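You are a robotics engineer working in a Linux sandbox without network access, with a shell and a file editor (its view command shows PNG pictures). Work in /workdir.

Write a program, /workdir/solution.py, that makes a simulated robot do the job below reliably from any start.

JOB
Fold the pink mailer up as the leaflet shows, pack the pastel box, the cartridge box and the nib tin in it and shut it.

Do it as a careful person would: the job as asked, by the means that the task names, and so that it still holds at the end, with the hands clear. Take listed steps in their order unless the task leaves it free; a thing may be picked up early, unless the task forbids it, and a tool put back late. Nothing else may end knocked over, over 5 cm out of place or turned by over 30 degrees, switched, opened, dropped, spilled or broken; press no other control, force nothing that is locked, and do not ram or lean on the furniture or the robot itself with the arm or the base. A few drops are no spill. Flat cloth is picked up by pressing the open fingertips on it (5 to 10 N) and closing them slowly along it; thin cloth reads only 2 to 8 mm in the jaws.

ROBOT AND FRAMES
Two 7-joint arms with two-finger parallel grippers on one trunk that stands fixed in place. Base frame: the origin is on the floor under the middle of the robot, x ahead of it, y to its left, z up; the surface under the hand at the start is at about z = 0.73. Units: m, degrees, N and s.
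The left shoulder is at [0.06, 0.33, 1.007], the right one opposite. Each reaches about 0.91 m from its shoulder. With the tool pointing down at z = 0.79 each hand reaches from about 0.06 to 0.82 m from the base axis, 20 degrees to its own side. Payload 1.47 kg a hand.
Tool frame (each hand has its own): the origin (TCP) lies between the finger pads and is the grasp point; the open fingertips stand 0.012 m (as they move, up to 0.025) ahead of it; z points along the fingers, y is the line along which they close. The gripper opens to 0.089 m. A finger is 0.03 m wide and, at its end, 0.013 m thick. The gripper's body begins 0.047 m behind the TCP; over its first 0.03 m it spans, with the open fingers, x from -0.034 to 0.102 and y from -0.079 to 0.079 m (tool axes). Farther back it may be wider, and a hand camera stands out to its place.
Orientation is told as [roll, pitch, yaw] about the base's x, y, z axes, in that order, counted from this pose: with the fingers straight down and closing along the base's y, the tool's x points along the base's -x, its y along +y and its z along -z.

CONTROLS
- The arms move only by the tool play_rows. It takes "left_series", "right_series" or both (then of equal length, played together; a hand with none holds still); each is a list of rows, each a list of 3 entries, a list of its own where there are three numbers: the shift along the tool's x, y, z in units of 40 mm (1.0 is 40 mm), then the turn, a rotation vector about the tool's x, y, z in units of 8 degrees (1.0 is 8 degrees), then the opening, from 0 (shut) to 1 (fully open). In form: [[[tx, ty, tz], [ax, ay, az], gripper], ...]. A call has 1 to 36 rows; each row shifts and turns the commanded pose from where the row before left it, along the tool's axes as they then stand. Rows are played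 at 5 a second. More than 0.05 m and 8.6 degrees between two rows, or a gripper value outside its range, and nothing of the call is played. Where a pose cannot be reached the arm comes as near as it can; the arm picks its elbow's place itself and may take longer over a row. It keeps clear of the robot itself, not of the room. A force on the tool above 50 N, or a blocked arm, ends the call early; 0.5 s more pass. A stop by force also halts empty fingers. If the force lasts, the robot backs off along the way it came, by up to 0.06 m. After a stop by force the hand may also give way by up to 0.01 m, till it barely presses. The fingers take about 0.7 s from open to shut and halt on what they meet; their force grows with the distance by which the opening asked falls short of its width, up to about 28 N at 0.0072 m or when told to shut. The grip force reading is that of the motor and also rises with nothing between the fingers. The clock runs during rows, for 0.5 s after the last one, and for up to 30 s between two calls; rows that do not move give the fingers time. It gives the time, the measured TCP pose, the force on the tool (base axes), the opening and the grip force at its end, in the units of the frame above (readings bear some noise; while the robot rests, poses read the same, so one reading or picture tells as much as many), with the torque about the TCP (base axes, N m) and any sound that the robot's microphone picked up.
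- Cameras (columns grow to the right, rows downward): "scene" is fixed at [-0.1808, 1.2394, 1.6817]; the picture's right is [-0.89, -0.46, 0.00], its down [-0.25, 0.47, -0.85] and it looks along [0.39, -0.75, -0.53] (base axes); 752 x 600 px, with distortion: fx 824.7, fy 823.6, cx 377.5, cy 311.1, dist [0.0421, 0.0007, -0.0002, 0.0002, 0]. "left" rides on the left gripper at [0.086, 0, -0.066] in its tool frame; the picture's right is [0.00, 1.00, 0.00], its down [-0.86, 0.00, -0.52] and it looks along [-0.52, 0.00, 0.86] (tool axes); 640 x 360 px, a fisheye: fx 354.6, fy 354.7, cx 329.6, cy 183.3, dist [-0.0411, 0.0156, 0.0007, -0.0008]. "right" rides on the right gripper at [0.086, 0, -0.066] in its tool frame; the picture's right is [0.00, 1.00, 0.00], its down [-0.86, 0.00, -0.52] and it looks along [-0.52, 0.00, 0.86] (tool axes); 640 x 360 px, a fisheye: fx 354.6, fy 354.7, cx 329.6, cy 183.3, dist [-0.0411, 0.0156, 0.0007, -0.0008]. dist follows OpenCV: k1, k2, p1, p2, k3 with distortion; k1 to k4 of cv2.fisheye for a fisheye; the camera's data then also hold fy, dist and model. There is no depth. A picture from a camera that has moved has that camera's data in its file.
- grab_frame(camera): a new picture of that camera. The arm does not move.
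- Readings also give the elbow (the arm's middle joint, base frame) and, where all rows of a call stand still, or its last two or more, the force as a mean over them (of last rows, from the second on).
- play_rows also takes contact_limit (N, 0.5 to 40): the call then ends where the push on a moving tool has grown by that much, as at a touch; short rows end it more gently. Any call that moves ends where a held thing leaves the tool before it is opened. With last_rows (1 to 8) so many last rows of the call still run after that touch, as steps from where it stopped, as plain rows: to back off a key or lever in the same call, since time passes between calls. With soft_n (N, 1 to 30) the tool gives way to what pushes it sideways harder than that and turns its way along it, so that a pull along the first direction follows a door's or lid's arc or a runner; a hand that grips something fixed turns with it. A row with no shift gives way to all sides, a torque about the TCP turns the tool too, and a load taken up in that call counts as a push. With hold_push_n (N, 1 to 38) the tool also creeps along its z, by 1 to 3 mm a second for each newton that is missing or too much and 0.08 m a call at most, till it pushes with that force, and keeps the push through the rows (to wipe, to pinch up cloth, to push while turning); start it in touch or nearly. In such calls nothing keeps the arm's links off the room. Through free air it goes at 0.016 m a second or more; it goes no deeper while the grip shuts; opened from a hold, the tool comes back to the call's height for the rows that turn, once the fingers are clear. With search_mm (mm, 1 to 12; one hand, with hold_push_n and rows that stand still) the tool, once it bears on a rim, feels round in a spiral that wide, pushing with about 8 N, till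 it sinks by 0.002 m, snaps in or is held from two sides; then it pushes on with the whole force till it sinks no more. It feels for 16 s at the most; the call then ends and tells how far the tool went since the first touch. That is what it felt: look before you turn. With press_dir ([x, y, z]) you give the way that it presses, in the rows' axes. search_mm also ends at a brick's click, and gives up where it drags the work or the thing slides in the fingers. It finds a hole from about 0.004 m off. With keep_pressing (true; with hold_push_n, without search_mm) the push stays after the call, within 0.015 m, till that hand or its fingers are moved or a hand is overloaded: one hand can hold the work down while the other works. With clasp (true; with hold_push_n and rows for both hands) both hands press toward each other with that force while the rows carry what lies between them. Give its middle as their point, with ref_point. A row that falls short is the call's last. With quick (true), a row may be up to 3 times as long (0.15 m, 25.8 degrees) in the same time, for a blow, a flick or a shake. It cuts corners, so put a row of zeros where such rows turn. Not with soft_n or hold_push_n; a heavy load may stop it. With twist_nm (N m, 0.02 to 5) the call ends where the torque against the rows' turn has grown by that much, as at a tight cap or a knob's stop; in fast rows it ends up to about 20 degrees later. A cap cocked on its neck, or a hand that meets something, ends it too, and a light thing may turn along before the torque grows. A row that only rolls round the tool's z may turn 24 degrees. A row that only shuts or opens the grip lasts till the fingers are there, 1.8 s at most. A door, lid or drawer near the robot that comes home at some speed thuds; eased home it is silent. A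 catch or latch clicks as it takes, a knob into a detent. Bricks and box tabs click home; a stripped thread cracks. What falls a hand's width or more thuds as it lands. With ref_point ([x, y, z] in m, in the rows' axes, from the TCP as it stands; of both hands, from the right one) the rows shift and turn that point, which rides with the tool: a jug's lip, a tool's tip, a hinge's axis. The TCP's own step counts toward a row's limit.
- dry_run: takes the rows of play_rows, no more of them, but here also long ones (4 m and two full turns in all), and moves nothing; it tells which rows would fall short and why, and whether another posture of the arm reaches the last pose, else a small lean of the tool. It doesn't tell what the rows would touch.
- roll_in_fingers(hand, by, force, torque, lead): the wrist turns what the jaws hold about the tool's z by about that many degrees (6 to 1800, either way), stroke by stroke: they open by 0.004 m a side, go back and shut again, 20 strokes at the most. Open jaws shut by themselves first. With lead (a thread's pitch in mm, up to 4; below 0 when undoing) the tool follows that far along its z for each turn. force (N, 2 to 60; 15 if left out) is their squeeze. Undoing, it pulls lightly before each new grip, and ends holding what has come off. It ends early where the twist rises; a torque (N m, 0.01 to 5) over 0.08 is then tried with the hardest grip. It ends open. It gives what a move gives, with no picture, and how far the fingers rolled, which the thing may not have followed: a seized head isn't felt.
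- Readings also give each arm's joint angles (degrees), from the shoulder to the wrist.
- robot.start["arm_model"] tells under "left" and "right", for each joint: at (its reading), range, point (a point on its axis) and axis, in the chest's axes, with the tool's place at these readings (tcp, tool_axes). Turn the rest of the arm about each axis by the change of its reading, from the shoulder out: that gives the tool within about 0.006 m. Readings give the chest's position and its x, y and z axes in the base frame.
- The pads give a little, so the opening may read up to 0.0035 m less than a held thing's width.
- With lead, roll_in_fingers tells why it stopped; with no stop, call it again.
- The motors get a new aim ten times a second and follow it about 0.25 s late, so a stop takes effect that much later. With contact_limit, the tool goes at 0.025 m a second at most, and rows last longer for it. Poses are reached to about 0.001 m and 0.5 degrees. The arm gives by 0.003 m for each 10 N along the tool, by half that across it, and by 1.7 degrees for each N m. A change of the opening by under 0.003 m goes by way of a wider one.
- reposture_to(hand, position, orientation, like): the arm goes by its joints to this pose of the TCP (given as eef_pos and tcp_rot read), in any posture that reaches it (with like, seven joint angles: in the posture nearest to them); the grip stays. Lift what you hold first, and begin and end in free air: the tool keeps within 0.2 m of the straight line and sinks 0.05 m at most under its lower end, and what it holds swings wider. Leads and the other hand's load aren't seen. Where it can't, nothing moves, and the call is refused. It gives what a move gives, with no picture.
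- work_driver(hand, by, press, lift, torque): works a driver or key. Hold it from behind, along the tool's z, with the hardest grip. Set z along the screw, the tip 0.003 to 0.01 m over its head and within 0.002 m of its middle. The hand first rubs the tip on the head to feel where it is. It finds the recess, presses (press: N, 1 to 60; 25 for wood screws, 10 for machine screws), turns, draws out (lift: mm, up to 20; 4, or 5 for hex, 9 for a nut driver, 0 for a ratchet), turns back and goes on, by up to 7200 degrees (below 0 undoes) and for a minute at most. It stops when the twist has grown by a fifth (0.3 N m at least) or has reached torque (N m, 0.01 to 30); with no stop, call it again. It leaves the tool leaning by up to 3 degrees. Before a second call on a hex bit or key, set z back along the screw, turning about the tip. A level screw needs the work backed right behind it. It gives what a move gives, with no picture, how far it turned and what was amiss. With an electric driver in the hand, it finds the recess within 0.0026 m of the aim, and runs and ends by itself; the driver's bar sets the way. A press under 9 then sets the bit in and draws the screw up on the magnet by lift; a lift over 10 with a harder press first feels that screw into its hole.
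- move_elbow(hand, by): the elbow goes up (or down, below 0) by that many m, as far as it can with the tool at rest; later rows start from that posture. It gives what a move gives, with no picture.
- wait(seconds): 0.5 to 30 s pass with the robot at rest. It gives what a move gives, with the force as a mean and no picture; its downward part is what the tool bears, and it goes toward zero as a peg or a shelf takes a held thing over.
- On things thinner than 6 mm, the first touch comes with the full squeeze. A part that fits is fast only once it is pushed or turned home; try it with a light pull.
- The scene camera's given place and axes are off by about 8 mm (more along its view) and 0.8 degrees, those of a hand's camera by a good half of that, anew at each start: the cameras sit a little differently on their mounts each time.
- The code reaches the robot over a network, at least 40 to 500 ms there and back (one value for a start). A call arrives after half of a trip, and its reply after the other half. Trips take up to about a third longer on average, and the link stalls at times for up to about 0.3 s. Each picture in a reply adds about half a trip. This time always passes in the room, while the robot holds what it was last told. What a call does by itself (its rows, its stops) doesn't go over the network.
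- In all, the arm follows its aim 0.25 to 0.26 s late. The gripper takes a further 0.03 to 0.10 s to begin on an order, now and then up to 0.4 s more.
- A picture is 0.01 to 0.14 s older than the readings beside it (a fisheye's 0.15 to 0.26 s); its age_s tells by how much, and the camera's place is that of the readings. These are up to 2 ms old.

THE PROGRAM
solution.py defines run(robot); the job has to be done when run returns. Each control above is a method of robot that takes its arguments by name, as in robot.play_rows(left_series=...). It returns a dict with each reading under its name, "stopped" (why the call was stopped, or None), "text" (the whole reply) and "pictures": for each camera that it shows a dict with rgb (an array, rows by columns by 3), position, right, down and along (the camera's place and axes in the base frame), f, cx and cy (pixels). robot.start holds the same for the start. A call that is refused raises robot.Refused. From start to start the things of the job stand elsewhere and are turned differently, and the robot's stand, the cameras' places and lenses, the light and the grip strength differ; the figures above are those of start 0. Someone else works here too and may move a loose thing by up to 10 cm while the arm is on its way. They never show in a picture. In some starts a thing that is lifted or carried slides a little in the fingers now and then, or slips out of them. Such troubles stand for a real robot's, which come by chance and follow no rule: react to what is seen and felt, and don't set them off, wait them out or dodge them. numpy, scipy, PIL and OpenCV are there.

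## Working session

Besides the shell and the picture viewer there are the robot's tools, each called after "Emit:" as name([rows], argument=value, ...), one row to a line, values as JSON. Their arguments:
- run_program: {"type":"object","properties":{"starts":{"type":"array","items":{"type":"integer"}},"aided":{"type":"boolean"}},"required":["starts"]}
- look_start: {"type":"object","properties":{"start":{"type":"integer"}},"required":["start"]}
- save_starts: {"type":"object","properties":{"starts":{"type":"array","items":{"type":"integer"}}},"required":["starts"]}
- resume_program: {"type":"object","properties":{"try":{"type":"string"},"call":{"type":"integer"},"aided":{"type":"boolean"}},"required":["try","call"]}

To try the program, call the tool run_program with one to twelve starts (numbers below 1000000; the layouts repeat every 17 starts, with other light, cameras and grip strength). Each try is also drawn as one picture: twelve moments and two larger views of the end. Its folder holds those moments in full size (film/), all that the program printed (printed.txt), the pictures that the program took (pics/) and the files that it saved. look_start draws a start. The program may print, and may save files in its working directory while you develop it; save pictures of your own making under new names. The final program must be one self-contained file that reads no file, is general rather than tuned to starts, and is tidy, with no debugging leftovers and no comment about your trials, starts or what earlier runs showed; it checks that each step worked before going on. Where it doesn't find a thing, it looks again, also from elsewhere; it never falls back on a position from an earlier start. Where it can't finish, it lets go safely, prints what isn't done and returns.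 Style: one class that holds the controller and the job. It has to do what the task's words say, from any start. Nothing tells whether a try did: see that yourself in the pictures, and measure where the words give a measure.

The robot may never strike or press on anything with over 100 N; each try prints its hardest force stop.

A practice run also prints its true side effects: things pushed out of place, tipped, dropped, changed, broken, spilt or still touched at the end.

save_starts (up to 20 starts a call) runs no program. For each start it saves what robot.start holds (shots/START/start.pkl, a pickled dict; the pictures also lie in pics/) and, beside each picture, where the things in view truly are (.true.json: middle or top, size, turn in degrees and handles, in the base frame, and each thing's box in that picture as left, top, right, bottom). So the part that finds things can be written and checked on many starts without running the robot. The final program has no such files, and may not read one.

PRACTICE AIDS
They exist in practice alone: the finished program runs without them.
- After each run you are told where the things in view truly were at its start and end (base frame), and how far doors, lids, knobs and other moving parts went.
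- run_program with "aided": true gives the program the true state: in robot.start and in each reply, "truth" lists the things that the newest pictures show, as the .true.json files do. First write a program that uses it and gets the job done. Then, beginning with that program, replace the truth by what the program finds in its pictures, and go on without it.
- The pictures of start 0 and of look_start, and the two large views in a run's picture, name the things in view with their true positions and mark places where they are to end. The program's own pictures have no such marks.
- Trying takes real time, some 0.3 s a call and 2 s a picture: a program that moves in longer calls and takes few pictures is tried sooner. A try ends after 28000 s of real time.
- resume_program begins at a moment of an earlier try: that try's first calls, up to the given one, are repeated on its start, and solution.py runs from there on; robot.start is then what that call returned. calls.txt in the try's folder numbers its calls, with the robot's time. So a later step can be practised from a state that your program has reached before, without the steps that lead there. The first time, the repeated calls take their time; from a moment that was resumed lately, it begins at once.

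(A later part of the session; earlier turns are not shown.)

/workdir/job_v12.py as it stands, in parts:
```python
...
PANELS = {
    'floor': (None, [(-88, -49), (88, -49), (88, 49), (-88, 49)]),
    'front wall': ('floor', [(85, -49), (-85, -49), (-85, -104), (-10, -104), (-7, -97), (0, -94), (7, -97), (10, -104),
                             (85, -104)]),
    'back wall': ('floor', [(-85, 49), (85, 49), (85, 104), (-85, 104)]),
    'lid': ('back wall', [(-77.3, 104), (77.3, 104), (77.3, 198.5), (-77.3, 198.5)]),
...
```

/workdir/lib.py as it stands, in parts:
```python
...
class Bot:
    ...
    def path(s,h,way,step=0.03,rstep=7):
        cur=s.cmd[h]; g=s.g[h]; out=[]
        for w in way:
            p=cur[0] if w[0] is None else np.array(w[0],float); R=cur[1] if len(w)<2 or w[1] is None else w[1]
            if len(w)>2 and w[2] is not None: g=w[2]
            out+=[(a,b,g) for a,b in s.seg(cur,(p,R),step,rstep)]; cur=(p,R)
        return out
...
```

```bash
cd /workdir && sed -n 960,1457p job_v12.py | cut -c1-170 | head -270
```

```text
        half = len(track) // 2
        outward = np.angle(track[half] - complex(*SHOULDER[hand][:2]), True)

        def awkward(flip):
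            camera = np.degrees(yaws) + flip
            lens = track[1:] + 100 * np.exp(1j * np.radians(camera))
            crowded = (self.clearance(lens) < 10) & (cos(camera) > 0.3) | (lens.real < 200)
            return abs(wrap(camera[half] - outward)) + 200 * crowded.any()
        cameras = np.degrees(np.r_[yaws[0], yaws]) + min((0, 180), key=awkward)
        back = flat(SHOULDER[hand]) - track
        leans = np.degrees(max(0, abs(back).max() - 690) / 295) * back / abs(back)
        poses = [stance(self.table, (z.real, z.imag, 13 * sin(abs(lean))), camera, (lean.real, lean.imag))
                 for z, camera, lean in zip(track, cameras, leans)]
        self.fly(hand, shifted(poses[0], 20 * UP), 100, cameras[half] - cameras[0])
        if not self.move(hand, *self.land(hand, poses[0], 3)):
            self.press(hand, -UP, 6)
            sunk = self.aim[hand].p - poses[0].p
            self.move(hand, *(shifted(pose, sunk, 6.5) for pose in poses[1:]))
        end = self.measured(hand)._replace(gap=0)
        reached = abs(track[1:] - flat(end.p)).argmin()
        spin = np.exp(1j * yaws[reached])
        away, origin = -6 * inward * spin, middles[reached] - BALANCE * spin
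        self.move(hand, shifted(end, vec(away.real, away.imag, 1), 4), shifted(end, vec(away.real, away.imag, 25)))
        self.box = inner(self.table, origin.real, origin.imag, np.angle(spin, True))

    # Folding

    def half(self, hand):
        """The mailer's frame, mirrored so that +x is this hand's side."""
        return Frame(self.box.origin, self.box.axes @ np.diag([SIDE[hand], 1, 1]))

    def meet_edge(self, hand, pose, outward, newtons, height, on_table=True):
        """Brings a finger down beside a flat flap and leans it on the flap's edge; gives the aim's offset."""
        beside = shifted(pose, 8 * outward)
        self.fly(hand, shifted(beside, 20 * UP), height)
        self.move(hand, *self.land(hand, beside, 1), rest=2)
        self.move(hand, shifted(self.aim[hand], -6 * outward, 4), shifted(self.aim[hand], -11 * outward, 2), rest=2)
        for _ in range(5):
            felt = self.force(hand)
            rise = np.clip((felt[2] - 2.5) / 6, -1, 1) * on_table
            advance = np.clip((newtons - felt @ outward) / 1.8, -3, 5)
            if abs(rise) < 0.35 and abs(advance) < 0.8:
                break
            self.move(hand, shifted(self.aim[hand], rise * UP - advance * outward, 2), rest=2)
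        return (self.aim[hand].p - pose.p) @ outward, (self.aim[hand].p - pose.p)[2]

    def pin_floor(self, hand, x=46, y=-4, lean=(15, -5), gap=4):
        self.hold(hand, stance(self.half(hand), (x, y, CARD), 0, lean, gap, (15, 0)), 110)

    def let_go(self, hand):
        """Takes a pinning finger off the card and the hand out of the way."""
        pose = self.measured(hand)._replace(gap=self.aim[hand].gap)
        self.move(hand, shifted(pose, 3 * UP, 4), shifted(pose, -100 * pose.R[:, 2]))
        self.busy.discard(hand)

    def raise_front(self, hand):
        hinge = inner(self.half(hand), 30, -49, -90)

        def pad(angle, depth, length=55):
            lean = np.interp(angle, (20, 70), (8, 3))
            x, _, z = on_flap(angle, length, depth)
            return stance(hinge, (x, 0, z), 90, (lean, 0), OPEN, (OPEN / 2, 0), 14)
        short, _ = self.meet_edge(hand, pad(0, 6), hinge.axes[:, 0], 5, 100, False)
        self.move(hand, *(pad(angle, 7, 55 + short) for angle in (3, 8, 15, 23, 32)), pad(45, 7, 55 + short / 2),
                  pad(58, 7), pad(70, 8), pad(80, 10), *(pad(angle, 11) for angle in range(90, 151, 10)),
                  shifted(pad(150, 11), hinge.axes @ vec(-2, 0, -5), 4))
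        self.dwell(30)
        self.move(hand, *(pad(angle, 11) for angle in (135, 120, 105, 90)), pad(78, 5), shifted(pad(72, 0), 30 * UP))
        self.folds.update({'front wall': 90, 'left front ear': -18, 'right front ear': -18})

    def pinch_ear(self, hand):
        """Lifts a back ear by its edge and takes it between the fingers; tells whether it is there."""
        hinge = inner(self.half(hand), 85, 71, 0)

        def pad(angle, depth, gap=56, back=0, length=45):
            return stance(hinge, on_flap(angle, length, depth), 90, (gap / 16, back), gap, (gap / 2, 0), 14)
        short, low = self.meet_edge(hand, pad(0, CARD / 2), hinge.axes[:, 0], 7, 100)
        self.move(hand, *(pad(angle, CARD / 2 - low, length=45 + short) for angle in (1, 3, 6, 10, 15, 20, 26, 32, 39, 46)),
                  pad(58, 4.5, length=45 + short / 2), pad(70, 8), pad(80, 14), pad(88, 22, back=15), pad(88, 26, back=30))
        if self.force(hand)[2] > 8:
            self.move(hand, shifted(self.aim[hand], 60 * UP))
            return False
        grip = stance(hinge, (0, 0, 20), 90, (0, 30))
        self.move(hand, *(pad(88, 26, gap, 30) for gap in (40, 25, 12)), grip, rest=4)
        return CARD / 2 < self.measured(hand).gap < 2 * CARD

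    def crank_back(self, hand, *stops):
        """Turns the back wall by its pinched ear, through these angles of the wall and the ear."""
        hinge, crease = inner(self.half(hand), 85, 71, 0), inner(self.half(hand), 85, 49, 90)
        grip = stance(hinge, (0, 0, 20), 90, (0, 30))
        wall, ear = np.array(stops).T
        marks = np.r_[0, np.cumsum(np.hypot(np.diff(wall), np.diff(ear)))]
        self.move(hand, *(swung(swung(grip, hinge, np.interp(mark, marks, ear) - 90), crease, np.interp(mark, marks, wall))
                          for mark in np.linspace(0, marks[-1], int(marks[-1] // 7) + 2)[1:]), swing=7.5, rest=1)

    def release_ear(self, hand):
        loose = self.aim[hand]._replace(gap=30)
        clear = shifted(loose, -50 * loose.R[:, 2])
        self.move(hand, loose, loose, loose, clear, shifted(clear, self.half(hand).axes @ vec(70, 0, 190), 45))
        self.home(hand, stance(self.half(hand), (250, 0, 230), 0, gap=30))

    def slide_box(self, hand, goal):
        """Drags the box by its front wall to another place."""
        def grip(frame, gap, z=22):
            return stance(frame, (30 * SIDE[hand], -49, z), 90 - 90 * SIDE[hand], gap=gap, step=14)
        self.fly(hand, shifted(grip(self.box, 50, 70), -6 * self.box.axes[:, 1]), 110)
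        self.move(hand, grip(self.box, 50), grip(self.box, 20), grip(self.box, 0), rest=4)
        self.move(hand, grip(goal, 0), rest=2)
        self.move(hand, grip(goal, 44), grip(goal, 44), grip(goal, 44), grip(goal, 44, 90))
        self.box = goal

    def fold_back_ear(self, hand):
        """Swings a back ear in till it nearly lies on its wall."""
        def finger(x, y, z=24):
            return stance(self.half(hand), (x + 14, y, z), 0, (26, -27), step=14)
        self.fly(hand, finger(150, 92), 110)
        sweep = (122, 92), (120, 60), (114, 42), (105, 31), (93, 23), (80, 18), (68, 20), (59, 26), (56, 30)
        self.move(hand, *(finger(*stop) for stop in sweep))
        self.dwell(6)
        self.move(hand, finger(59, 21, 26), finger(68, 12, 30), finger(82, 6, 36), finger(104, 6, 44), finger(140, 0, 60))
        self.folds.update({hand + ' back ear': 84, 'back wall': 78})

    def fold_front_ear(self, hand):
        """Swings a front ear in with one finger, while the other backs its wall."""
        half = self.half(hand)

        def jaws(x, inside, outside, z=22):
            return stance(half, (85 + x, -49 - (inside + outside) / 2, z), 0, gap=outside - inside, step=14)
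        self.fly(hand, jaws(33, 47, 97, 50), 100)
        self.move(hand, *(jaws(*stop) for stop in ((33, 47, 97), (33, 5, 55), (31, -12, 38), (22, -24, 26), (5, -27, 23),
                                                   (-10, -24, 10), (-20, -17, 3), (-24, -10, 1))), rest=3)
        self.move(hand, *(jaws(*stop) for stop in ((-20, -19, 1), (-8, -26, 1), (8, -28, 2), (25, -28, 6), (50, -28, 10))))
        self.folds[hand + ' front ear'] = 90

    def raise_side(self, hand):
        """Stands the inner wall up by its edge, then lifts the outer wall by the fold between the two."""
        half = self.half(hand)
        top, foot, inward = inner(half, 146.5, -5, 0), inner(half, 88, -5, 0), -half.axes[:, 0]
        arc = (1, 3, 6, 10, 15, 20, 26, 32, 39, 46)

        def finger(hinge, spot, lean=0, step=12):
            return stance(hinge, spot, 0, (lean, 0), 0, (-15, 0), step)
        short, low = self.meet_edge(hand, finger(top, on_flap(0, 59, CARD / 2)), -inward, 9, 110)
        self.move(hand, *(finger(top, on_flap(angle, 59 + short, CARD / 2 - low)) for angle in arc),
                  *(finger(top, on_flap(*stop)) for stop in ((58, 56, 4), (70, 57, 14), (80, 57, 30))),
                  finger(foot, (68, 0, 8)), finger(foot, (68, 0, low + 1), step=2.5), finger(foot, (59, 0, low + 1), step=3), rest=1)
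        self.press(hand, inward, 10, 0.45, 6)
        reach = (foot.origin - tip(self.aim[hand])) @ inward - 15
        self.move(hand, *(finger(foot, on_flap(angle, reach, CARD / 2 - low)) for angle in arc),
                  *(finger(foot, on_flap(*stop)) for stop in ((56, 55, 4), (66, 56, 7), (76, 56, 10), (84, 56, 12))), rest=1)
        self.move(hand, finger(half, (165, -5, 42), step=20), finger(half, (215, -15, 110), step=40))
        self.folds.update({hand + ' outer wall': 40, hand + ' wall top': 12, hand + ' inner wall': 68})

    def square_back(self, hand):
        """Pushes the back wall inward, by the lid's top, till its ears stand on the floor."""
        def behind(y, z):
            return stance(self.half(hand), (0, y, z), 0, (12, -10), part=(0, -14), step=14)
        self.fly(hand, behind(112, 215), 215)
        self.move(hand, behind(112, 180), behind(26, 180), rest=8)
        self.move(hand, behind(80, 180), behind(80, 215))
        self.fly(hand, stance(self.half(hand), (170, -20, 215), 0), 215)
        self.folds.update({'back wall': 88, 'lid': 1})

    def square_ends(self, hand):
        """Pushes both the back and the front wall inward, since a raised ear keeps a side wall from latching."""
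        def before(y, z):
            return stance(self.half(hand), (35, y, z), 0, part=(0, 12), step=8)
        self.square_back(hand)
        self.fly(hand, before(-86, 70), 150)
        self.move(hand, before(-86, 40), before(-46, 40))
        self.dwell(12)
        self.move(hand, before(-70, 42), before(-70, 150)._replace(step=30))
        self.folds['front wall'] = 84

    def unclamp(self, hand):
        pose = self.measured(hand)._replace(gap=24)
        self.move(hand, pose._replace(gap=0, step=4), pose, pose, pose, shifted(pose, 70 * UP),
                  shifted(pose, self.half(hand).axes @ vec(110, 0, 100), 40))
        self.busy.discard(hand)

    def jaws(self, hand, x, y, z, gap, lean=0, step=10):
        """The slanted jaws over a side wall, told by the inner fingertip."""
        half = self.half(hand)
        pose = stance(half, (x, y, z), 90, (0, -np.interp(lean, (0, 20), (42, 36))), gap, (-gap / 2, 0))
        return swung(pose, Frame(point(half, x, y, z), half.axes), -lean, step)

    def astride(self, hand, z, gap, step=10):
        return self.jaws(hand, 85.5 - gap / 2, 28, z, gap, step=step)

    def roll_side(self, hand):
        """Sweeps the inner wall over with one finger, while the other comes down behind the outer wall."""
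        self.fly(hand, self.jaws(hand, 180, 4, 76, 54, 32), 110)
        sweep = ((140, 4, 76, 54, 32), (112, 4, 84, 54, 32), (68, 4, 86, 54, 32), (53, 4, 72, 50, 22), (50, 6, 56, 45, 10),
                 (51, 12, 46, 40))
        self.move(hand, *(self.jaws(hand, *stop) for stop in sweep), rest=1)

    def latch_side(self, hand):
        """Squeezes both walls upright, then presses on the fold with the palm till the tab snaps into its slot."""
        half = self.half(hand)
        self.roll_side(hand)
        self.move(hand, *(self.jaws(hand, 91 - gap, 28, 29, gap) for gap in (29, 24, 20, 16)), self.astride(hand, 29, 11),
                  self.astride(hand, 29, 2), rest=3)
        self.move(hand, *[self.astride(hand, 29, 8.5)] * 3)
        clicks = self.clicks
        for z in (13, 10, 7, 4, 2, 0):
            self.move(hand, self.jaws(hand, 80, 28, z, 8.5, step=2.5), rest=1)
            if self.clicks > clicks or self.force(hand)[2] > 40:
                break
        self.move(hand, self.astride(hand, 22, 24), self.astride(hand, 30, 24), self.jaws(hand, 74, -10, 105, 24, step=25),
                  self.jaws(hand, 180, -20, 200, 24, step=45))
        self.home(hand, stance(half, (250, 0, 230), 0, gap=24))
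        self.folds.update(zip((hand + ' outer wall', hand + ' wall top', hand + ' inner wall'),
                              (90, 83, 97) if self.clicks > clicks else (55, 37, 73)))

    def hold_side(self, hand):
        """Holds the box by a finished side wall."""
        self.busy.add(hand)
        def jaws(z, gap, step=14):
            return stance(self.half(hand), (84.5, -22, z), -90, (0, -14), gap, step=step)
        self.fly(hand, shifted(jaws(100, 34), 110 * self.half(hand).axes[:, 0]), 110)
        self.move(hand, jaws(80, 34, 35), jaws(30, 34), jaws(30, 20), jaws(30, 0), rest=3)
        self.move(hand, jaws(28, 0, 2))
        require(abs(self.measured(hand).gap - 9.5) < 3, f'the {hand} wall is not in the fingers')

    def lid(self, hand):
        """The frame of the standing lid: z runs up from the foot of the back wall, y points out of its back."""
        half = self.half(hand)
        return Frame(point(half, 0, 49, CARD / 2), half.axes @ turn((1, 0, 0), -LID_LEAN))

    def from_side(self, hand, camera):
        """Lays the tool over, beside the lid."""
        self.home(hand, stance(self.half(hand), (240, 40, 230), camera))
        self.move(hand, stance(self.lid(hand), (170, -8, 180), camera, (78, 0), 44), swing=12, quick=True)

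    def fold_tuck(self, hand):
        """Rolls the tuck flap over by its side edge: not far, since its spring is what holds the lid shut."""
        lid = self.lid(hand)
        crease = Frame(point(lid, 0, CARD / 2, 149.5), lid.axes[:, [2, 0, 1]] * (1, 1, -1))

        def jaws(x, gap, angle, y=0):
            return swung(stance(lid, (x, y, 176.5), 0, (78, 0), gap), crease, angle)
        for y in (-9, -30, 12):
            self.move(hand, jaws(130, 76, 0, y), jaws(100, 76, 0, y), jaws(54, 76, 0, y), jaws(54, 48, 0, y), jaws(54, 20, 0, y / 2),
                      jaws(54, 0, 0), rest=4)
            if self.measured(hand).gap > CARD / 2:
                break
            self.move(hand, jaws(130, 0, 0))
        require(self.measured(hand).gap > CARD / 2, 'the tuck flap is not in the fingers')
        self.move(hand, *(jaws(54, 0, angle) for angle in range(7, 113, 7)), swing=7.5, rest=1)
        self.move(hand, jaws(54, 0, 70), *[jaws(54, 24, 62)] * 2, jaws(135, 24, 62), swing=7.5)
        self.move(hand, *(stance(lid, (170, 0, 170), camera, (78, 0), 24, step=40) for camera in (0, 90, 180)), swing=20, quick=True)
        self.folds['tuck'] = 58

    def fold_wing(self, hand):
        """Sweeps a wing round with the front finger, then squeezes it flat against the lid."""
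        lid = self.lid(hand)

        def jaws(x, y, gap=0, z=96):
            return stance(lid, (77.3 + x, y + 7 + gap / 2, z), 180, (78, 0), gap, step=10)
        sweep = ((33, -15), (29, -35), (20, -40), (10, -40), (8, -40, 20), (8, -40, 38), (-8, -40, 38), (-22, -34, 30), (-30, -26, 21),
                 (-30, -16, 10), (-30, -8.3))
        for _ in range(3):
            self.move(hand, jaws(90, 10)._replace(step=25), jaws(34, 10)._replace(step=25))
            self.move(hand, *(jaws(*stop) for stop in sweep), rest=6)
            doubled = self.measured(hand).gap > 1.7 * CARD
            self.move(hand, jaws(-28, -24, 20), jaws(-10, -36, 32), jaws(30, -36, 32), jaws(90, -36, 32, 130)._replace(step=25))
            if doubled:
                self.folds[hand + ' wing'] = 94
                return
        raise RuntimeError(f'the {hand} wing would not fold')
```

```bash
cd /workdir && sed -n 1230,1457p job_v12.py; cat dev.py
```

```text
    def stand_up(self, hand):
        self.move(hand, stance(self.lid(hand), (190, 0, 200), 180, (78, 0), self.aim[hand].gap))
        self.home(hand, stance(self.half(hand), (250, 0, 230), 0))

    def pin_side(self, hand):
        """Holds the box down by the top of a side wall, clear of the lid's way."""
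        self.hold(hand, stance(self.half(hand), (88.5, 0, 57.5), 0, (20, 0), 56, (-9, 0)), 190, 26)

    def shut_lid(self, hand):
        """The back finger pushes the lid down; on the way the front one bends the tuck in past the front wall.

        Tells whether the lid went right down.
        """
        half = self.half(hand)

        def on_lid(angle, off=0):
            return complex(48, 56.3) + complex(52.5, -CARD / 2 - off) * np.exp(1j * np.radians(90 + angle))

        def jaws(angle, lean, gap, off=0, step=8):
            back = on_lid(angle, off)
            return stance(half, (25, back.real, back.imag), 0, (-3, -lean), gap, (0, gap / 2), step)

        def astride(angle, fold):
            span = (42 + complex(28, -CARD / 2) * np.exp(1j * np.radians(fold)) + CARD / 2 * 1j) * np.exp(1j * np.radians(angle - 90))
            return jaws(angle, np.angle(span, True), abs(span))
        start = jaws(-6, -20, 86, 14)
        self.fly(hand, shifted(start, -60 * start.R[:, 2]), 210)
        self.move(hand, start._replace(step=20), *(jaws(angle, -20, 86) for angle in (-4, 10, 24)), jaws(38, -27, 86),
                  jaws(52, -30, 86), jaws(52, -26, 62), rest=3)
        self.move(hand, *(astride(*stop) for stop in ((52, 58), (52, 72), (52, 86), (53, 100), (55, 108))), rest=2)
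        self.move(hand, astride(62, 110), astride(70, 110), rest=1)
        self.move(hand, jaws(71, 11, 50), jaws(76, 0, 58), jaws(84, -8, 62), jaws(90, -8, 62, step=4), rest=1)
        self.press(hand, -UP, 8)
        down = tip(self.measured(hand))[2] < self.table.origin[2] + 64

        def front(y, z, step):
            return stance(half, (25, y, z), 0, (-3, -14), 62, (0, -31), step)
        self.move(hand, jaws(90, -8, 62, 5, 4), front(-72, 60, 10), front(-70, 47, 6), front(-50.5, 47, 4), rest=1)
        self.move(hand, front(-62, 52, 6), front(-62, 130, 25))
        self.folds.update({'lid': 90, 'tuck': 88, 'front wall': 89, 'back wall': 90})
        return down

    # The job

    def attempt(self, hand, action, crease, least, y=-70, remedy=None):
        """Repeats a fold till the pictures show its crease at the least angle or more."""
        for again in range(4):
            if again and remedy:
                remedy(hand)
            action(hand)
            self.locate(hand, [crease], y)
            if self.folds[crease] >= least:
                return
        raise RuntimeError(f'the {crease} would not stay folded')

    def bring_box(self, x):
        goal = inner(self.table, x, self.bench.imag, -90)
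        for _ in range(3):
            if np.linalg.norm(goal.origin - self.box.origin) < 25 and abs(wrap(azimuth(self.box.axes[:, 0]) + 90)) < 5:
                return
            self.slide_box('right', goal)
            self.locate('right')
        raise RuntimeError('the mailer could not be slid to where the hands have room')

    def prepare(self):
        for tries in range(4):
            self.survey()
            foot, rim = self.leaflet_foot()
            if rim.real.max() < 8:
                break
            require(tries < 3, 'the blank is caught under the leaflet')
            self.free_blank(foot, rim)
        self.choose_site()
        self.clear_site()
        self.place_blank()
        self.calibrate(self.site, 220)
        for hand in HANDS:
            self.limber(hand, 40)

    def fold_front(self):
        self.locate('right')
        self.pin_floor('left', 59, 25, (24, 5), 12)
        self.locate('right')
        self.attempt('right', self.raise_front, 'front wall', 78)
        self.let_go('left')
        self.locate('left')
        self.bring_box(min(self.bench.real, self.edge + 160))

    def fold_back(self):
        self.pin_floor('left', 59, 25, (24, 5), 12)
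        for tries in range(3):
            self.locate('right')
            if self.pinch_ear('right'):
                break
            self.release_ear('right')
            require(tries < 2, 'the back wall could not be taken by its ear')
        self.let_go('left')
        self.hold('left', stance(self.half('left'), (172, 0, CARD), 0, (12, 0)), 110)
        self.crank_back('right', (0, 90), (45, 90), (70, 50), (85, 0), (100, -22), (125, -32), (157, -37))
        self.dwell(28)
        self.crank_back('right', (157, -37), (125, -30), (100, -12), (94, -5))
        self.release_ear('right')
        self.folds.update({'back wall': 88, 'lid': 0, 'right back ear': -6, 'left back ear': -18})
        self.locate('right', ['back wall'])
        require(self.folds['back wall'] > 70, 'the back wall would not stay up')
        self.let_go('left')
        self.locate('left')
        self.bring_box(self.bench.real)

    def fold_ears(self, hand):
        self.pin_floor(OTHER[hand])
        self.locate(hand)
        self.attempt(hand, self.fold_back_ear, hand + ' back ear', 65)
        self.attempt(hand, self.fold_front_ear, hand + ' front ear', 65, 40)
        if hand == 'right':
            self.let_go('left')
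            self.locate('left')

    def fold_side(self, hand):
        if hand == 'left':
            self.square_back(hand)
        else:
            self.pin_floor('left')
        self.locate(hand)
        self.attempt(hand, self.raise_side, hand + ' outer wall', 22)
        self.attempt(hand, self.latch_side, hand + ' outer wall', 78, remedy=self.square_ends)
        self.let_go(OTHER[hand])
        self.locate(OTHER[hand])

    def fold_lid_flaps(self):
        for hand in HANDS:
            self.hold_side(OTHER[hand])
            self.locate(hand)
            self.from_side(hand, 0 if hand == 'left' else 180)
            if hand == 'left':
                self.fold_tuck(hand)
            self.fold_wing(hand)
            self.unclamp(OTHER[hand])
            self.stand_up(hand)
            self.locate(hand)

    def steady_box(self, hand='left'):
        """Makes sure that the other hand holds the mailer down, and that its place is known."""
        holder = OTHER[hand]
        if holder in self.busy and self.force(holder)[2] < 12:
            self.let_go(holder)
        if holder not in self.busy:
            self.locate(hand)
            self.pin_side(holder)
            self.locate(hand)

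    def pack_thing(self, name, x, rise, slide=0):
        """Sets a thing into the mailer, clear of the tuck flap's way; gives the x of its left side there."""
        length, width, _ = THINGS[name]
        for _ in range(6):
            self.steady_box()
            self.reckon_room(name)
            frame, grip, _ = self.packing_grip(name)
            if not self.pick('left', name, frame, grip, 185):
                continue
            self.stow(name, grip, x, rise, slide)
            middle = self.packed_at(name)
            for _ in range(2):
                if middle is not None and middle[1] - length / 2 < -39:
                    self.drag_back(name, middle[0], length / 2 - 33 - middle[1])
                    middle = self.packed_at(name)
            if middle is not None:
                del self.things[name]
                return middle[0] - width / 2
            self.things[name] = self.seek(name, flat(point(self.box, -200, 0, 0)))
        raise RuntimeError(f'the {name} could not be packed')

    def pack(self):
        """Lays the things side by side, clear of the wings' way.

        The fingers have no room between them, so they stay above the neighbour: the pastel box pushes the cartridge box
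        to the right with its lower edge.
        """
        x = min(self.pack_thing('cartridge box', 20, 0.5), 4) - 30
        side = self.pack_thing('pastel box', x, 11, 3 - x)
        self.pack_thing('nib tin', max(side - 23, -46), 13.5, 2.5)

    def shut(self):
        hand = 'left' if abs(flat(self.box.origin - SHOULDER['left'])) < 595 else 'right'
        if hand in self.busy:
            self.locate(OTHER[hand])
            self.let_go(hand)
        for _ in range(3):
            self.steady_box(hand)
            self.locate(hand)
            down = self.shut_lid(hand)
            self.let_go(OTHER[hand])
            self.locate(OTHER[hand], ['lid'])
            if self.folds['lid'] > 60:
                break
        require(down and self.folds['lid'] > 80, 'the lid would not shut')

    def steps(self):
        return [('laying the blank out', self.prepare), ('the front wall', self.fold_front), ('the back wall', self.fold_back),
                ('the right ears', self.fold_ears, 'right'), ('the left ears', self.fold_ears, 'left'),
                ('the left wall', self.fold_side, 'left'), ('the right wall', self.fold_side, 'right'),
                ('the tuck flap and wings', self.fold_lid_flaps), ('packing', self.pack), ('shutting the lid', self.shut)]

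    def withdraw(self):
        """Sets down what is held, opens the fingers and draws both hands back."""
        for hand in HANDS:
            if self.load.pop(hand, None):
                self.move(hand, shifted(self.aim[hand], -140 * UP, 5), contact_limit=5)
            pose = self.measured(hand)
            pose = pose._replace(gap=min(OPEN, pose.gap + 14))
            if tip(pose)[2] < self.table.origin[2] + 200:
                self.move(hand, pose, pose, shifted(pose, -100 * pose.R[:, 2], 15))

    def work(self):
        steps = self.steps()
        for number, (_, step, *arguments) in enumerate(steps):
            try:
                step(*arguments)
            except (RuntimeError, self.robot.Refused) as trouble:
                self.withdraw()
                print(f'Stopped: {trouble}. Not done: {", ".join(step[0] for step in steps[number:])}.')
                return
        print('The mailer is folded, packed and shut.')


def run(robot):
    MailerJob(robot).work()
import os,sys,pickle,time,traceback
from job import *
np.set_printoptions(precision=1,suppress=True,linewidth=200)
PIV={'front wall':(0,-49),'back wall':(0,49),'right outer wall':(88,0),'left outer wall':(-88,0)}
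FLATPIV={'lid':((0,104),['back wall']),'tuck':((0,198.5),['back wall','lid']),'right inner wall':((150,0),['right outer wall']),'left inner wall':((-150,0),['left outer wall'])}
def plain(v):
    if isinstance(v,dict): return {k:plain(x) for k,x in v.items()}
    if isinstance(v,list): return [plain(x) for x in v]
    return tuple(v) if isinstance(v,Frame) else v
def pack_state(v):
    if isinstance(v,dict): return {k:pack_state(x) for k,x in v.items()}
    return ['@',type(v).__name__,*v] if isinstance(v,(Frame,Pose)) else v
def unpack_state(v):
    if isinstance(v,dict): return {k:unpack_state(x) for k,x in v.items()}
    return {'Frame':Frame,'Pose':Pose}[v[1]](*v[2:]) if isinstance(v,list) and v and isinstance(v[0],str) and v[0]=='@' else v
def pl(b): return np.r_[b.origin[:2],azimuth(b.axes[:,0])]
def ab(k): return ''.join(w[0] for w in k.split()) if 'wing' not in k else k[0]+'wi'
def tidy(T): return {t['name'].replace('pink mailer ','').replace('lid wing','wing').replace('tuck flap','tuck'):t for t in T}
def true_box(t):
    m=t.get('pink mailer')
    if not m: return None
    A=[(0,0)];Bp=[m['centre'][:2]]
    for k,v in PIV.items():
        if k in t: A.append(v); Bp.append(t[k]['pivot'][:2])
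    for k,(v,pre) in FLATPIV.items():
        if k in t and all(p in t and abs(t[p]['now'])<4 for p in pre): A.append(v); Bp.append(t[k]['pivot'][:2])
    A=np.array(A,float); Bp=1000*np.array(Bp); a=A-A.mean(0); b=Bp-Bp.mean(0)
    y0=np.radians(m['yaw']); W=2*60**2
    yaw=np.degrees(np.arctan2((a[:,0]*b[:,1]-a[:,1]*b[:,0]).sum()+W*np.sin(y0),(a*b).sum()+W*np.cos(y0)))
    return Frame(vec(*(Bp.mean(0)-turn(UP,yaw)[:2,:2]@A.mean(0)),730),turn(UP,yaw))
JOBLINES=sys._getframe().f_lineno-24
def caller():
    f=sys._getframe(2); n=[]
    while f and len(n)<3:
        if f.f_code.co_name not in ('send','move','run','attempt','<module>','<listcomp>','<genexpr>','go','locate','snap','picture') and ('job' in f.f_code.co_filename or 'solution' in f.f_code.co_filename and f.f_lineno<JOBLINES): n.append('%s:%d'%(f.f_code.co_name,f.f_lineno))
        f=f.f_back
    return '<'.join(n[:2])
class Spy:
    def __init__(s,robot): s.r=robot; s.n=0; s.start=robot.start; s.Refused=robot.Refused; s.last=None
    def __getattr__(s,k):
        def call(**kw):
            s.n+=1; s.last=getattr(s.r,k)(**kw); return s.last
        return call
class Dev(MailerJob):
    OVERRIDE=False; FINE=False
    def __init__(s,robot):
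        if 'left_eef_pos' not in robot.start: robot.start=robot.wait(seconds=0.5)
        super().__init__(Spy(robot)); s.stage=0; s.truth={}; s.looks=[]; s.wall=time.time()
        best=None
        for f in (os.listdir('/workdir/aims') if s.reply['time']>0 else []):
            if not f.startswith('k'): continue
            v=np.array(f[1:-4].split('_'),float)
            d=np.abs(v[1:]-s.key()[1:]).max()+abs(v[0]-s.key()[0])*0.3
            if d<3 and (best is None or d<best[0]): best=(d,f)
        if best and s.reply['time']>0:
            s.__dict__.update(unpack_state(pickle.load(open('/workdir/aims/'+best[1],'rb')))); s.robot.n=s.calls; print('restored %.1f'%best[0],s.stage)
    def key(s): return np.r_[s.reply['time'],[1000*v for h in HANDS for v in s.reply[h+'_eef_pos']]]
    def say(s,*a): print(*a,file=open('log.txt','a'))
    def mark(s,tag):
        s.reply=s.robot.wait(seconds=0.5); s.calls=s.robot.n
        pickle.dump(pack_state({k:v for k,v in s.__dict__.items() if k not in('robot','reply','looks','wall','debug','room')}),open('/workdir/aims/k'+'_'.join('%.1f'%v for v in s.key())+'.pkl','wb'))
        s.say('MARK',tag,'call',s.robot.n,'t',s.reply['time'],'wall %.0f'%(time.time()-s.wall))
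    def log(s,h,trouble=None):
        notes=' '.join(l for l in s.reply['text'].split('\n') if l and not l.startswith(('time','left_','right_','chest','left joints','right joints','stops so far')))
        c=caller()
        if trouble or 'sound' in notes or 'click' in notes or 'heard' in notes: s.say('! ',s.robot.n,h,c,notes[:200])
        m=s.measured(h); a=s.aim[h]; F=s.box or s.table
        s.say(f'  {s.robot.n} {h[0]} t={s.reply["time"]:.0f} {c} tip={(tip(m)-F.origin)@F.axes} err={(m.p-a.p)@F.axes} F={s.force(h)@F.axes} gap={m.gap:.1f} q={[round(v) for v in s.reply[h+"_joint angles"]]} el={1000*s.reply[h+"_elbow"][2]:.0f} oF={s.force(OTHER[h])@F.axes}')
    def send(s,h,path,**kw):
        if s.FINE and 'shut_lid' in caller() and 'fly' not in caller() and len(path)>4:
            for k in range(0,len(path),4):
                t=super().send(h,path[k:k+4],**kw); s.log(h,t)
                if t:
                    s.reply['text']=re.sub(r'row (\d+)',lambda m:'row %d'%(int(m[1])+k),s.reply['text']); return t
                if 'shut_lid' in caller() and tip(s.aim[h])[2]<730+125: s.peek('lid',('right',))
            return t
        t=super().send(h,path,**kw); s.log(h,t); return t
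    def home(s,h,p): super().home(h,p); s.log(h,s.reply['stopped'])
    def picture(s,h):
        p=super().picture(h); s.truth=tidy(s.robot.last.get('truth',[]))
        s.looks.append(dict(n=s.robot.n,hand=h,box=s.box,folds=dict(s.folds),mount=s.mount,wood=dict(s.wood),truth=s.truth,by=caller(),things=dict(s.things)))
        pickle.dump(plain(s.looks),open('looks.pkl','wb')); return p
    def peek(s,tag,cams=('scene',)):
        t={}
        for c in cams: t.update(tidy(s.robot.grab_frame(camera=c).get('truth',[])))
        b=true_box(t); m=t.get('pink mailer',{})
        for k,pan in (('back wall','lid'),):
            if k not in t and pan in t and b: v=(1000*vec(*t[pan]['pivot'])-b.origin)@b.axes; t[k]={'now':np.degrees(np.arctan2(v[2]-1.3,v[1]-49))}
        l='PEEK %d %s %s tilt %s '%(s.robot.n,tag,b and pl(b),m.get('tilt'))+' '.join('%s=%.0f'%(ab(k),t[k]['now']) for k in PANELS if abs(t.get(k,{}).get('now',0))>2)
        s.say(l)
    def fit(s,sittings,*a,**kw):
        q=super().fit(sittings,*a,**kw); t=true_box(s.truth)
        e=np.r_[(s.box.origin-t.origin)@t.axes[:,:2],wrap(pl(s.box)[2]-pl(t)[2])] if t else None
        ang=' '.join('%s=%s/%s'%(ab(k),'%.0f'%s.folds[k] if k in s.folds else '','%.0f'%s.truth[k]['now'] if k in s.truth else '') for k in PANELS if k in s.folds or abs(s.truth.get(k,{}).get('now',0))>2)
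        s.say('SEE',s.robot.n,sittings[-1][1][-1].hand[0],caller(),pl(s.box),'err',e,'q=%.2f/%.1f'%q,ang)
        return q
    def locate(s,h,*a,**kw):
        try: super().locate(h,*a,**kw)
        except RuntimeError:
            if not(s.OVERRIDE and s.truth): raise
            s.say('!  LOST')
        t=true_box(s.truth)
        if s.OVERRIDE and t:
            if np.linalg.norm(s.box.origin-t.origin)>4 or abs(wrap(pl(s.box)[2]-pl(t)[2]))>2.5: s.say('!  OVERRIDE'); s.box=t
            for k,v in s.truth.items():
                if k in s.folds and abs(s.folds[k]-v['now'])>18: s.say('!  FOLD',k,round(s.folds[k]),v['now']); s.folds[k]=v['now']
    def set_down(s,h,frame,size,grip,*a):
        t=tidy(s.robot.grab_frame(camera=h).get('truth',[])) if s.truth else {}
        for k in THINGS:
            if THINGS[k]==size and k in t:
                m=s.measured(h); want=s.grip_pose(frame,size,grip,size[1]-12)
                s.say('INHAND',s.robot.n,k,'off',((1000*vec(*t[k]['centre'])-m.p)@m.R-(point(frame,0,0,size[2]/2)-want.p)@want.R),'yaw',round(wrap(2*(t[k]['yaw']-azimuth(frame.axes[:,0])))/2),'tilt',t[k]['tilt'])
        super().set_down(h,frame,size,grip,*a)
    def find_thing(s,pictures,name,*a):
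        f=super().find_thing(pictures,name,*a); t=s.truth.get(name)
        if 'packed_at' in caller() and s.truth: s.say('ALL',*['%s %s yaw %.0f tilt %s;'%(k[:3],(1000*vec(*s.truth[k]['centre'])-s.box.origin)@s.box.axes,wrap(2*(s.truth[k]['yaw']-pl(s.box)[2]-90))/2,s.truth[k]['tilt']) for k in THINGS if k in s.truth and np.linalg.norm(1000*vec(*s.truth[k]['centre'])-s.box.origin)<100])
        s.say('THING',s.robot.n,name,caller(),f and pl(f),'%.2f'%s.debug,t and (t['centre'],t['yaw'],t['tilt'])); return f
    def push_blank(s,*a):
        super().push_blank(*a); s.say('PUSH',a,pl(s.box))
    def go(s,until=99):
        S=s.steps()
        try:
            while s.stage<min(until,len(S)):
                _,f,*a=S[s.stage]; f(*a); s.stage+=1; s.mark('after %s %s'%(f.__name__,a))
            s.peek('end',('scene','right')); print('DONE',s.stage)
        except Exception as e:
            s.say('! ',traceback.format_exc()); print('FAILED',S[s.stage][0],repr(e)[:200]); s.robot.grab_frame(camera='scene'); s.withdraw()
```

```bash
cd /workdir && ls -lt | head -20 && ls runs | tail -12 && sed -n '/def leaflet_foot/,/def choose_site/p' job_v13.py && sed -n '/def overlap/,/def choose_site/p' job.py && cat ed.py lg.sh
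```

```text
total 1324
drwxr-xr-x 228 agent agent 12288 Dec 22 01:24 runs
drwxr-xr-x   2 agent agent  4096 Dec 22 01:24 __pycache__
-rw-r--r--   1 agent agent   514 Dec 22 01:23 t16.py
-rw-r--r--   1 agent agent 76118 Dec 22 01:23 job.py
-rw-r--r--   1 agent agent 77693 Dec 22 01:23 job_v13.py
-rw-r--r--   1 agent agent    92 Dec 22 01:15 solution.py
-rw-r--r--   1 agent agent   558 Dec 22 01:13 t21.py
-rw-r--r--   1 agent agent 77044 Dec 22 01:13 job_v12.py
-rw-r--r--   1 agent agent  1058 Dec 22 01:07 t20.py
-rw-r--r--   1 agent agent  2051 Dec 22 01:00 t19.py
-rw-r--r--   1 agent agent 85522 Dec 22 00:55 sol_fallback.py
-rw-r--r--   1 agent agent  1113 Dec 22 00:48 t18.py
-rw-r--r--   1 agent agent  1267 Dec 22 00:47 t17.py
drwxr-xr-x   2 agent agent 40960 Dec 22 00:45 aims
-rw-r--r--   1 agent agent 76541 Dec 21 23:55 job_v11.py
-rw-r--r--   1 agent agent 76445 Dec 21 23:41 job_v10.py
-rw-r--r--   1 agent agent 76908 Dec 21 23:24 job_v9.py
-rw-r--r--   1 agent agent  2499 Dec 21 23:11 t15.py
-rw-r--r--   1 agent agent  1494 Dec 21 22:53 t14.py
143_start216
143_start217
143_start219
144_start16
145_start16
146_start16
147_start16
147_start3
147_start5
148_start16
148_start3
148_start5
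    def leaflet_foot(self):
        """A frame on the middle of the foot of what stands behind the blank, x pointing into it, and half its width."""
        rim = flat(self.box.origin) + flat(self.box.axes[:, 0]) * along_outline(OUTLINE, 4)
        corner = rim[rim.real.argmax()]
        behind = self.blocked & (MAP.real > corner.real - 70) | (MAP.real > corner.real + 100)
        border = MAP[behind.argmax(0), range(MAP_SHAPE[1])] - corner
        near = border[abs(border.imag) < 140]
        clear, yaw = max((np.percentile((near / flat(heading(yaw))).real, 20), yaw) for yaw in range(-9, 10))
        border = border / flat(heading(yaw)) - clear
        ends = border.imag[(border.real > 40) & (abs(border.imag) > 100)]
        right, left = ends[ends < 0].max(initial=-420), ends[ends >= 0].min(initial=420)
        middle = corner + complex(clear, (left + right) / 2) * flat(heading(yaw))
        return inner(self.table, middle.real, middle.imag, yaw), (left - right) / 2

    def blank_in(self, frame, spots):
        """Spots of the flat blank, as complex numbers in another frame."""
        return (flat(self.box.origin - frame.origin) + flat(self.box.axes[:, 0]) * spots) / flat(frame.axes[:, 0])

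    def free_blank(self, foot, half_width):
        """Levers a caught corner out from under the leaflet.

        A fingertip slides the blank's far side gently toward the leaflet, so that the flap next to the corner is the fulcrum.
        """
        marks = self.blank_in(foot, MARK_PLACE @ (1, 1j, 0))
        caught = marks.real.argmax()
        marks -= marks[caught]

        def slack(side):
            angles = np.where(side * marks.imag > 50, np.arctan2(-marks.real, abs(marks.imag)), np.pi)
            return angles.min() + np.pi * (MARK_PANEL[angles.argmin()] == MARK_PANEL[caught])
        side = min((1, -1), key=slack)
        rim = self.blank_in(foot, along_outline(OUTLINE, 4))
        spots = self.blank_in(foot, np.array([np.mean(ring, 0) @ (1, 1j) for name, (_, ring) in PANELS.items()]))
        spots = spots[abs(spots[:, None] - rim).min(1) > 18]
        first = spots[abs(spots - complex(-250, side * (half_width + 45))).argmin()]
        way = complex(200, side * (half_width - 50)) - first
        track = first + way / abs(way) * np.linspace(0, min(180, -first.real - 20), 7)
        track = flat(foot.origin) + flat(foot.axes[:, 0]) * np.r_[track, track[-2:-4:-1]]
        hand = min(HANDS, key=lambda hand: abs(track - flat(SHOULDER[hand])).max())
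        back = flat(SHOULDER[hand]) - track
        outward = np.angle(-back[0], True)
        lean = -np.degrees(max(60, abs(back).max() - 690) / 295) * heading(outward)[:2]
        poses = [stance(self.table, (z.real, z.imag, CARD), outward + 90 * SIDE[hand], lean, 0, -7 * heading(outward)[:2], 1.2)
                 for z in track]
        self.make_way(OTHER[hand])
        self.hold(hand, poses[0], 110, 20)
        for start, goal in zip(poses, poses[1:]):
            if self.move(hand, shifted(self.aim[hand], goal.p - start.p, goal.step), rest=1):
                break
            self.press(hand, -UP, 20)
        self.let_go(hand)

    def choose_site(self):
    def overlap(self):
        """How far the blank reaches in under what stands behind it."""
        rim = flat(self.box.origin) + flat(self.box.axes[:, 0]) * along_outline(OUTLINE, 4)
        corner = rim[rim.real.argmax()]
        behind = self.blocked & (MAP.real > corner.real - 70) | (MAP.real > corner.real + 100)
        border = (MAP[behind.argmax(0), range(MAP_SHAPE[1])] - corner)[abs(MAP.imag[0] - corner.imag) < 140]
        return -max(np.percentile((border / flat(heading(yaw))).real, 20) for yaw in range(-9, 10))

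    def free_blank(self):
        """Lifts the blank by an ear, so that it slopes down to its caught corner, and draws that out from under the leaflet."""
        side = 'right' if self.box.axes[1, 0] < 0 else 'left'
        pin = Frame(point(self.half(side), -55, 30, CARD), np.eye(3))
        self.make_way('right')
        self.hold('left', stance(pin, (0, 0, 0), 120, 24 * heading(120)[:2], 4, 15 * heading(120)[:2]), 110)
        for _ in range(3):
            self.track_blank('right')
            ear = inner(self.half(side), 85, 71, 0)
            if self.pinch_ear('right', Frame(ear.origin, ear.axes * (1, np.sign(ear.axes[0, 1]), 1)), 15):
                break
        self.let_go('left')
        self.make_way('left')
        grip = self.aim['right']
        self.move('right', shifted(grip, vec(-5, 0, 30), 4))
        for k in range(1, 11):
            self.move('right', shifted(grip, vec(-5 - 3 * k, 0, 30), 0.2))
        self.move('right', shifted(grip, vec(-35, 0, 0), 4))
        loose = self.aim['right']._replace(gap=40)
        self.move('right', loose, loose, loose, shifted(loose, -80 * loose.R[:, 2]))

    def choose_site(self):
import re
class Ed:
    def __init__(s,f='/workdir/job.py'): s.f=f; s.t=open(f).read()
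    def rep(s,a,b):
        assert s.t.count(a)==1,(s.t.count(a),a); s.t=s.t.replace(a,b)
    def method(s,name,new):
        m=re.search(r'^    def %s\(.*?(?=^    def |^    # |^\n\ndef |\Z)'%name,s.t,re.S|re.M); assert m,name
        s.t=s.t[:m.start()]+(new.strip('\n')+'\n\n' if new.strip() else '')+s.t[m.end():]
    def save(s): open(s.f,'w').write(s.t)
#!/bin/bash
# lg.sh RUNDIR [all]
f=$(ls -d /workdir/runs/$1*)
for d in $f; do echo "== $d"; if [ -z "$2" ]; then grep -v "^  " $d/log.txt | grep -v "let_go.*left the tool" | cut -c1-250; else cut -c1-230 $d/log.txt | sed -e 's/ el=[0-9]*//' | awk "/$2/,/${3:-ZZZ}/"; fi; done
```

```bash
cd /workdir && mkdir -p v && cat > /tmp/g.py <<'E'
import sys; sys.path.insert(0,'/workdir')
from job_v12 import *
img=np.full((620,1800,3),255,np.uint8)
for k,(n,x,y,yaw,foot,y0,y1) in enumerate([(3,610,-70,130,754,-423,-3),(5,655,-178,-120,866,-368,52),(16,569,-220,49,714,-395,25)]):
    def px(z): return (int(600*k+300-(z.imag+130)*0.85),int(600-(z.real-280)*0.85))
    for name,(p,ring) in PANELS.items():
        pts=np.array([px(complex(x,y)+complex(*q)*np.exp(1j*np.radians(yaw))) for q in ring])
        cv2.polylines(img,[pts],True,(200,0,200),1)
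    cv2.line(img,px(complex(foot,y0)),px(complex(foot,y1)),(0,0,0),2)
    for xx in range(300,1000,100):
        cv2.putText(img,str(xx),px(complex(xx,200)),0,0.4,(0,0,0))
    for yy in range(-400,200,100):
        cv2.putText(img,str(yy),px(complex(290,yy)),0,0.4,(0,0,0))
    cv2.putText(img,'layout %d'%n,(600*k+250,15),0,0.6,(0,0,0))
cv2.imwrite('v/geo.png',img)
E
python3 /tmp/g.py
```

```text
(no output)
```

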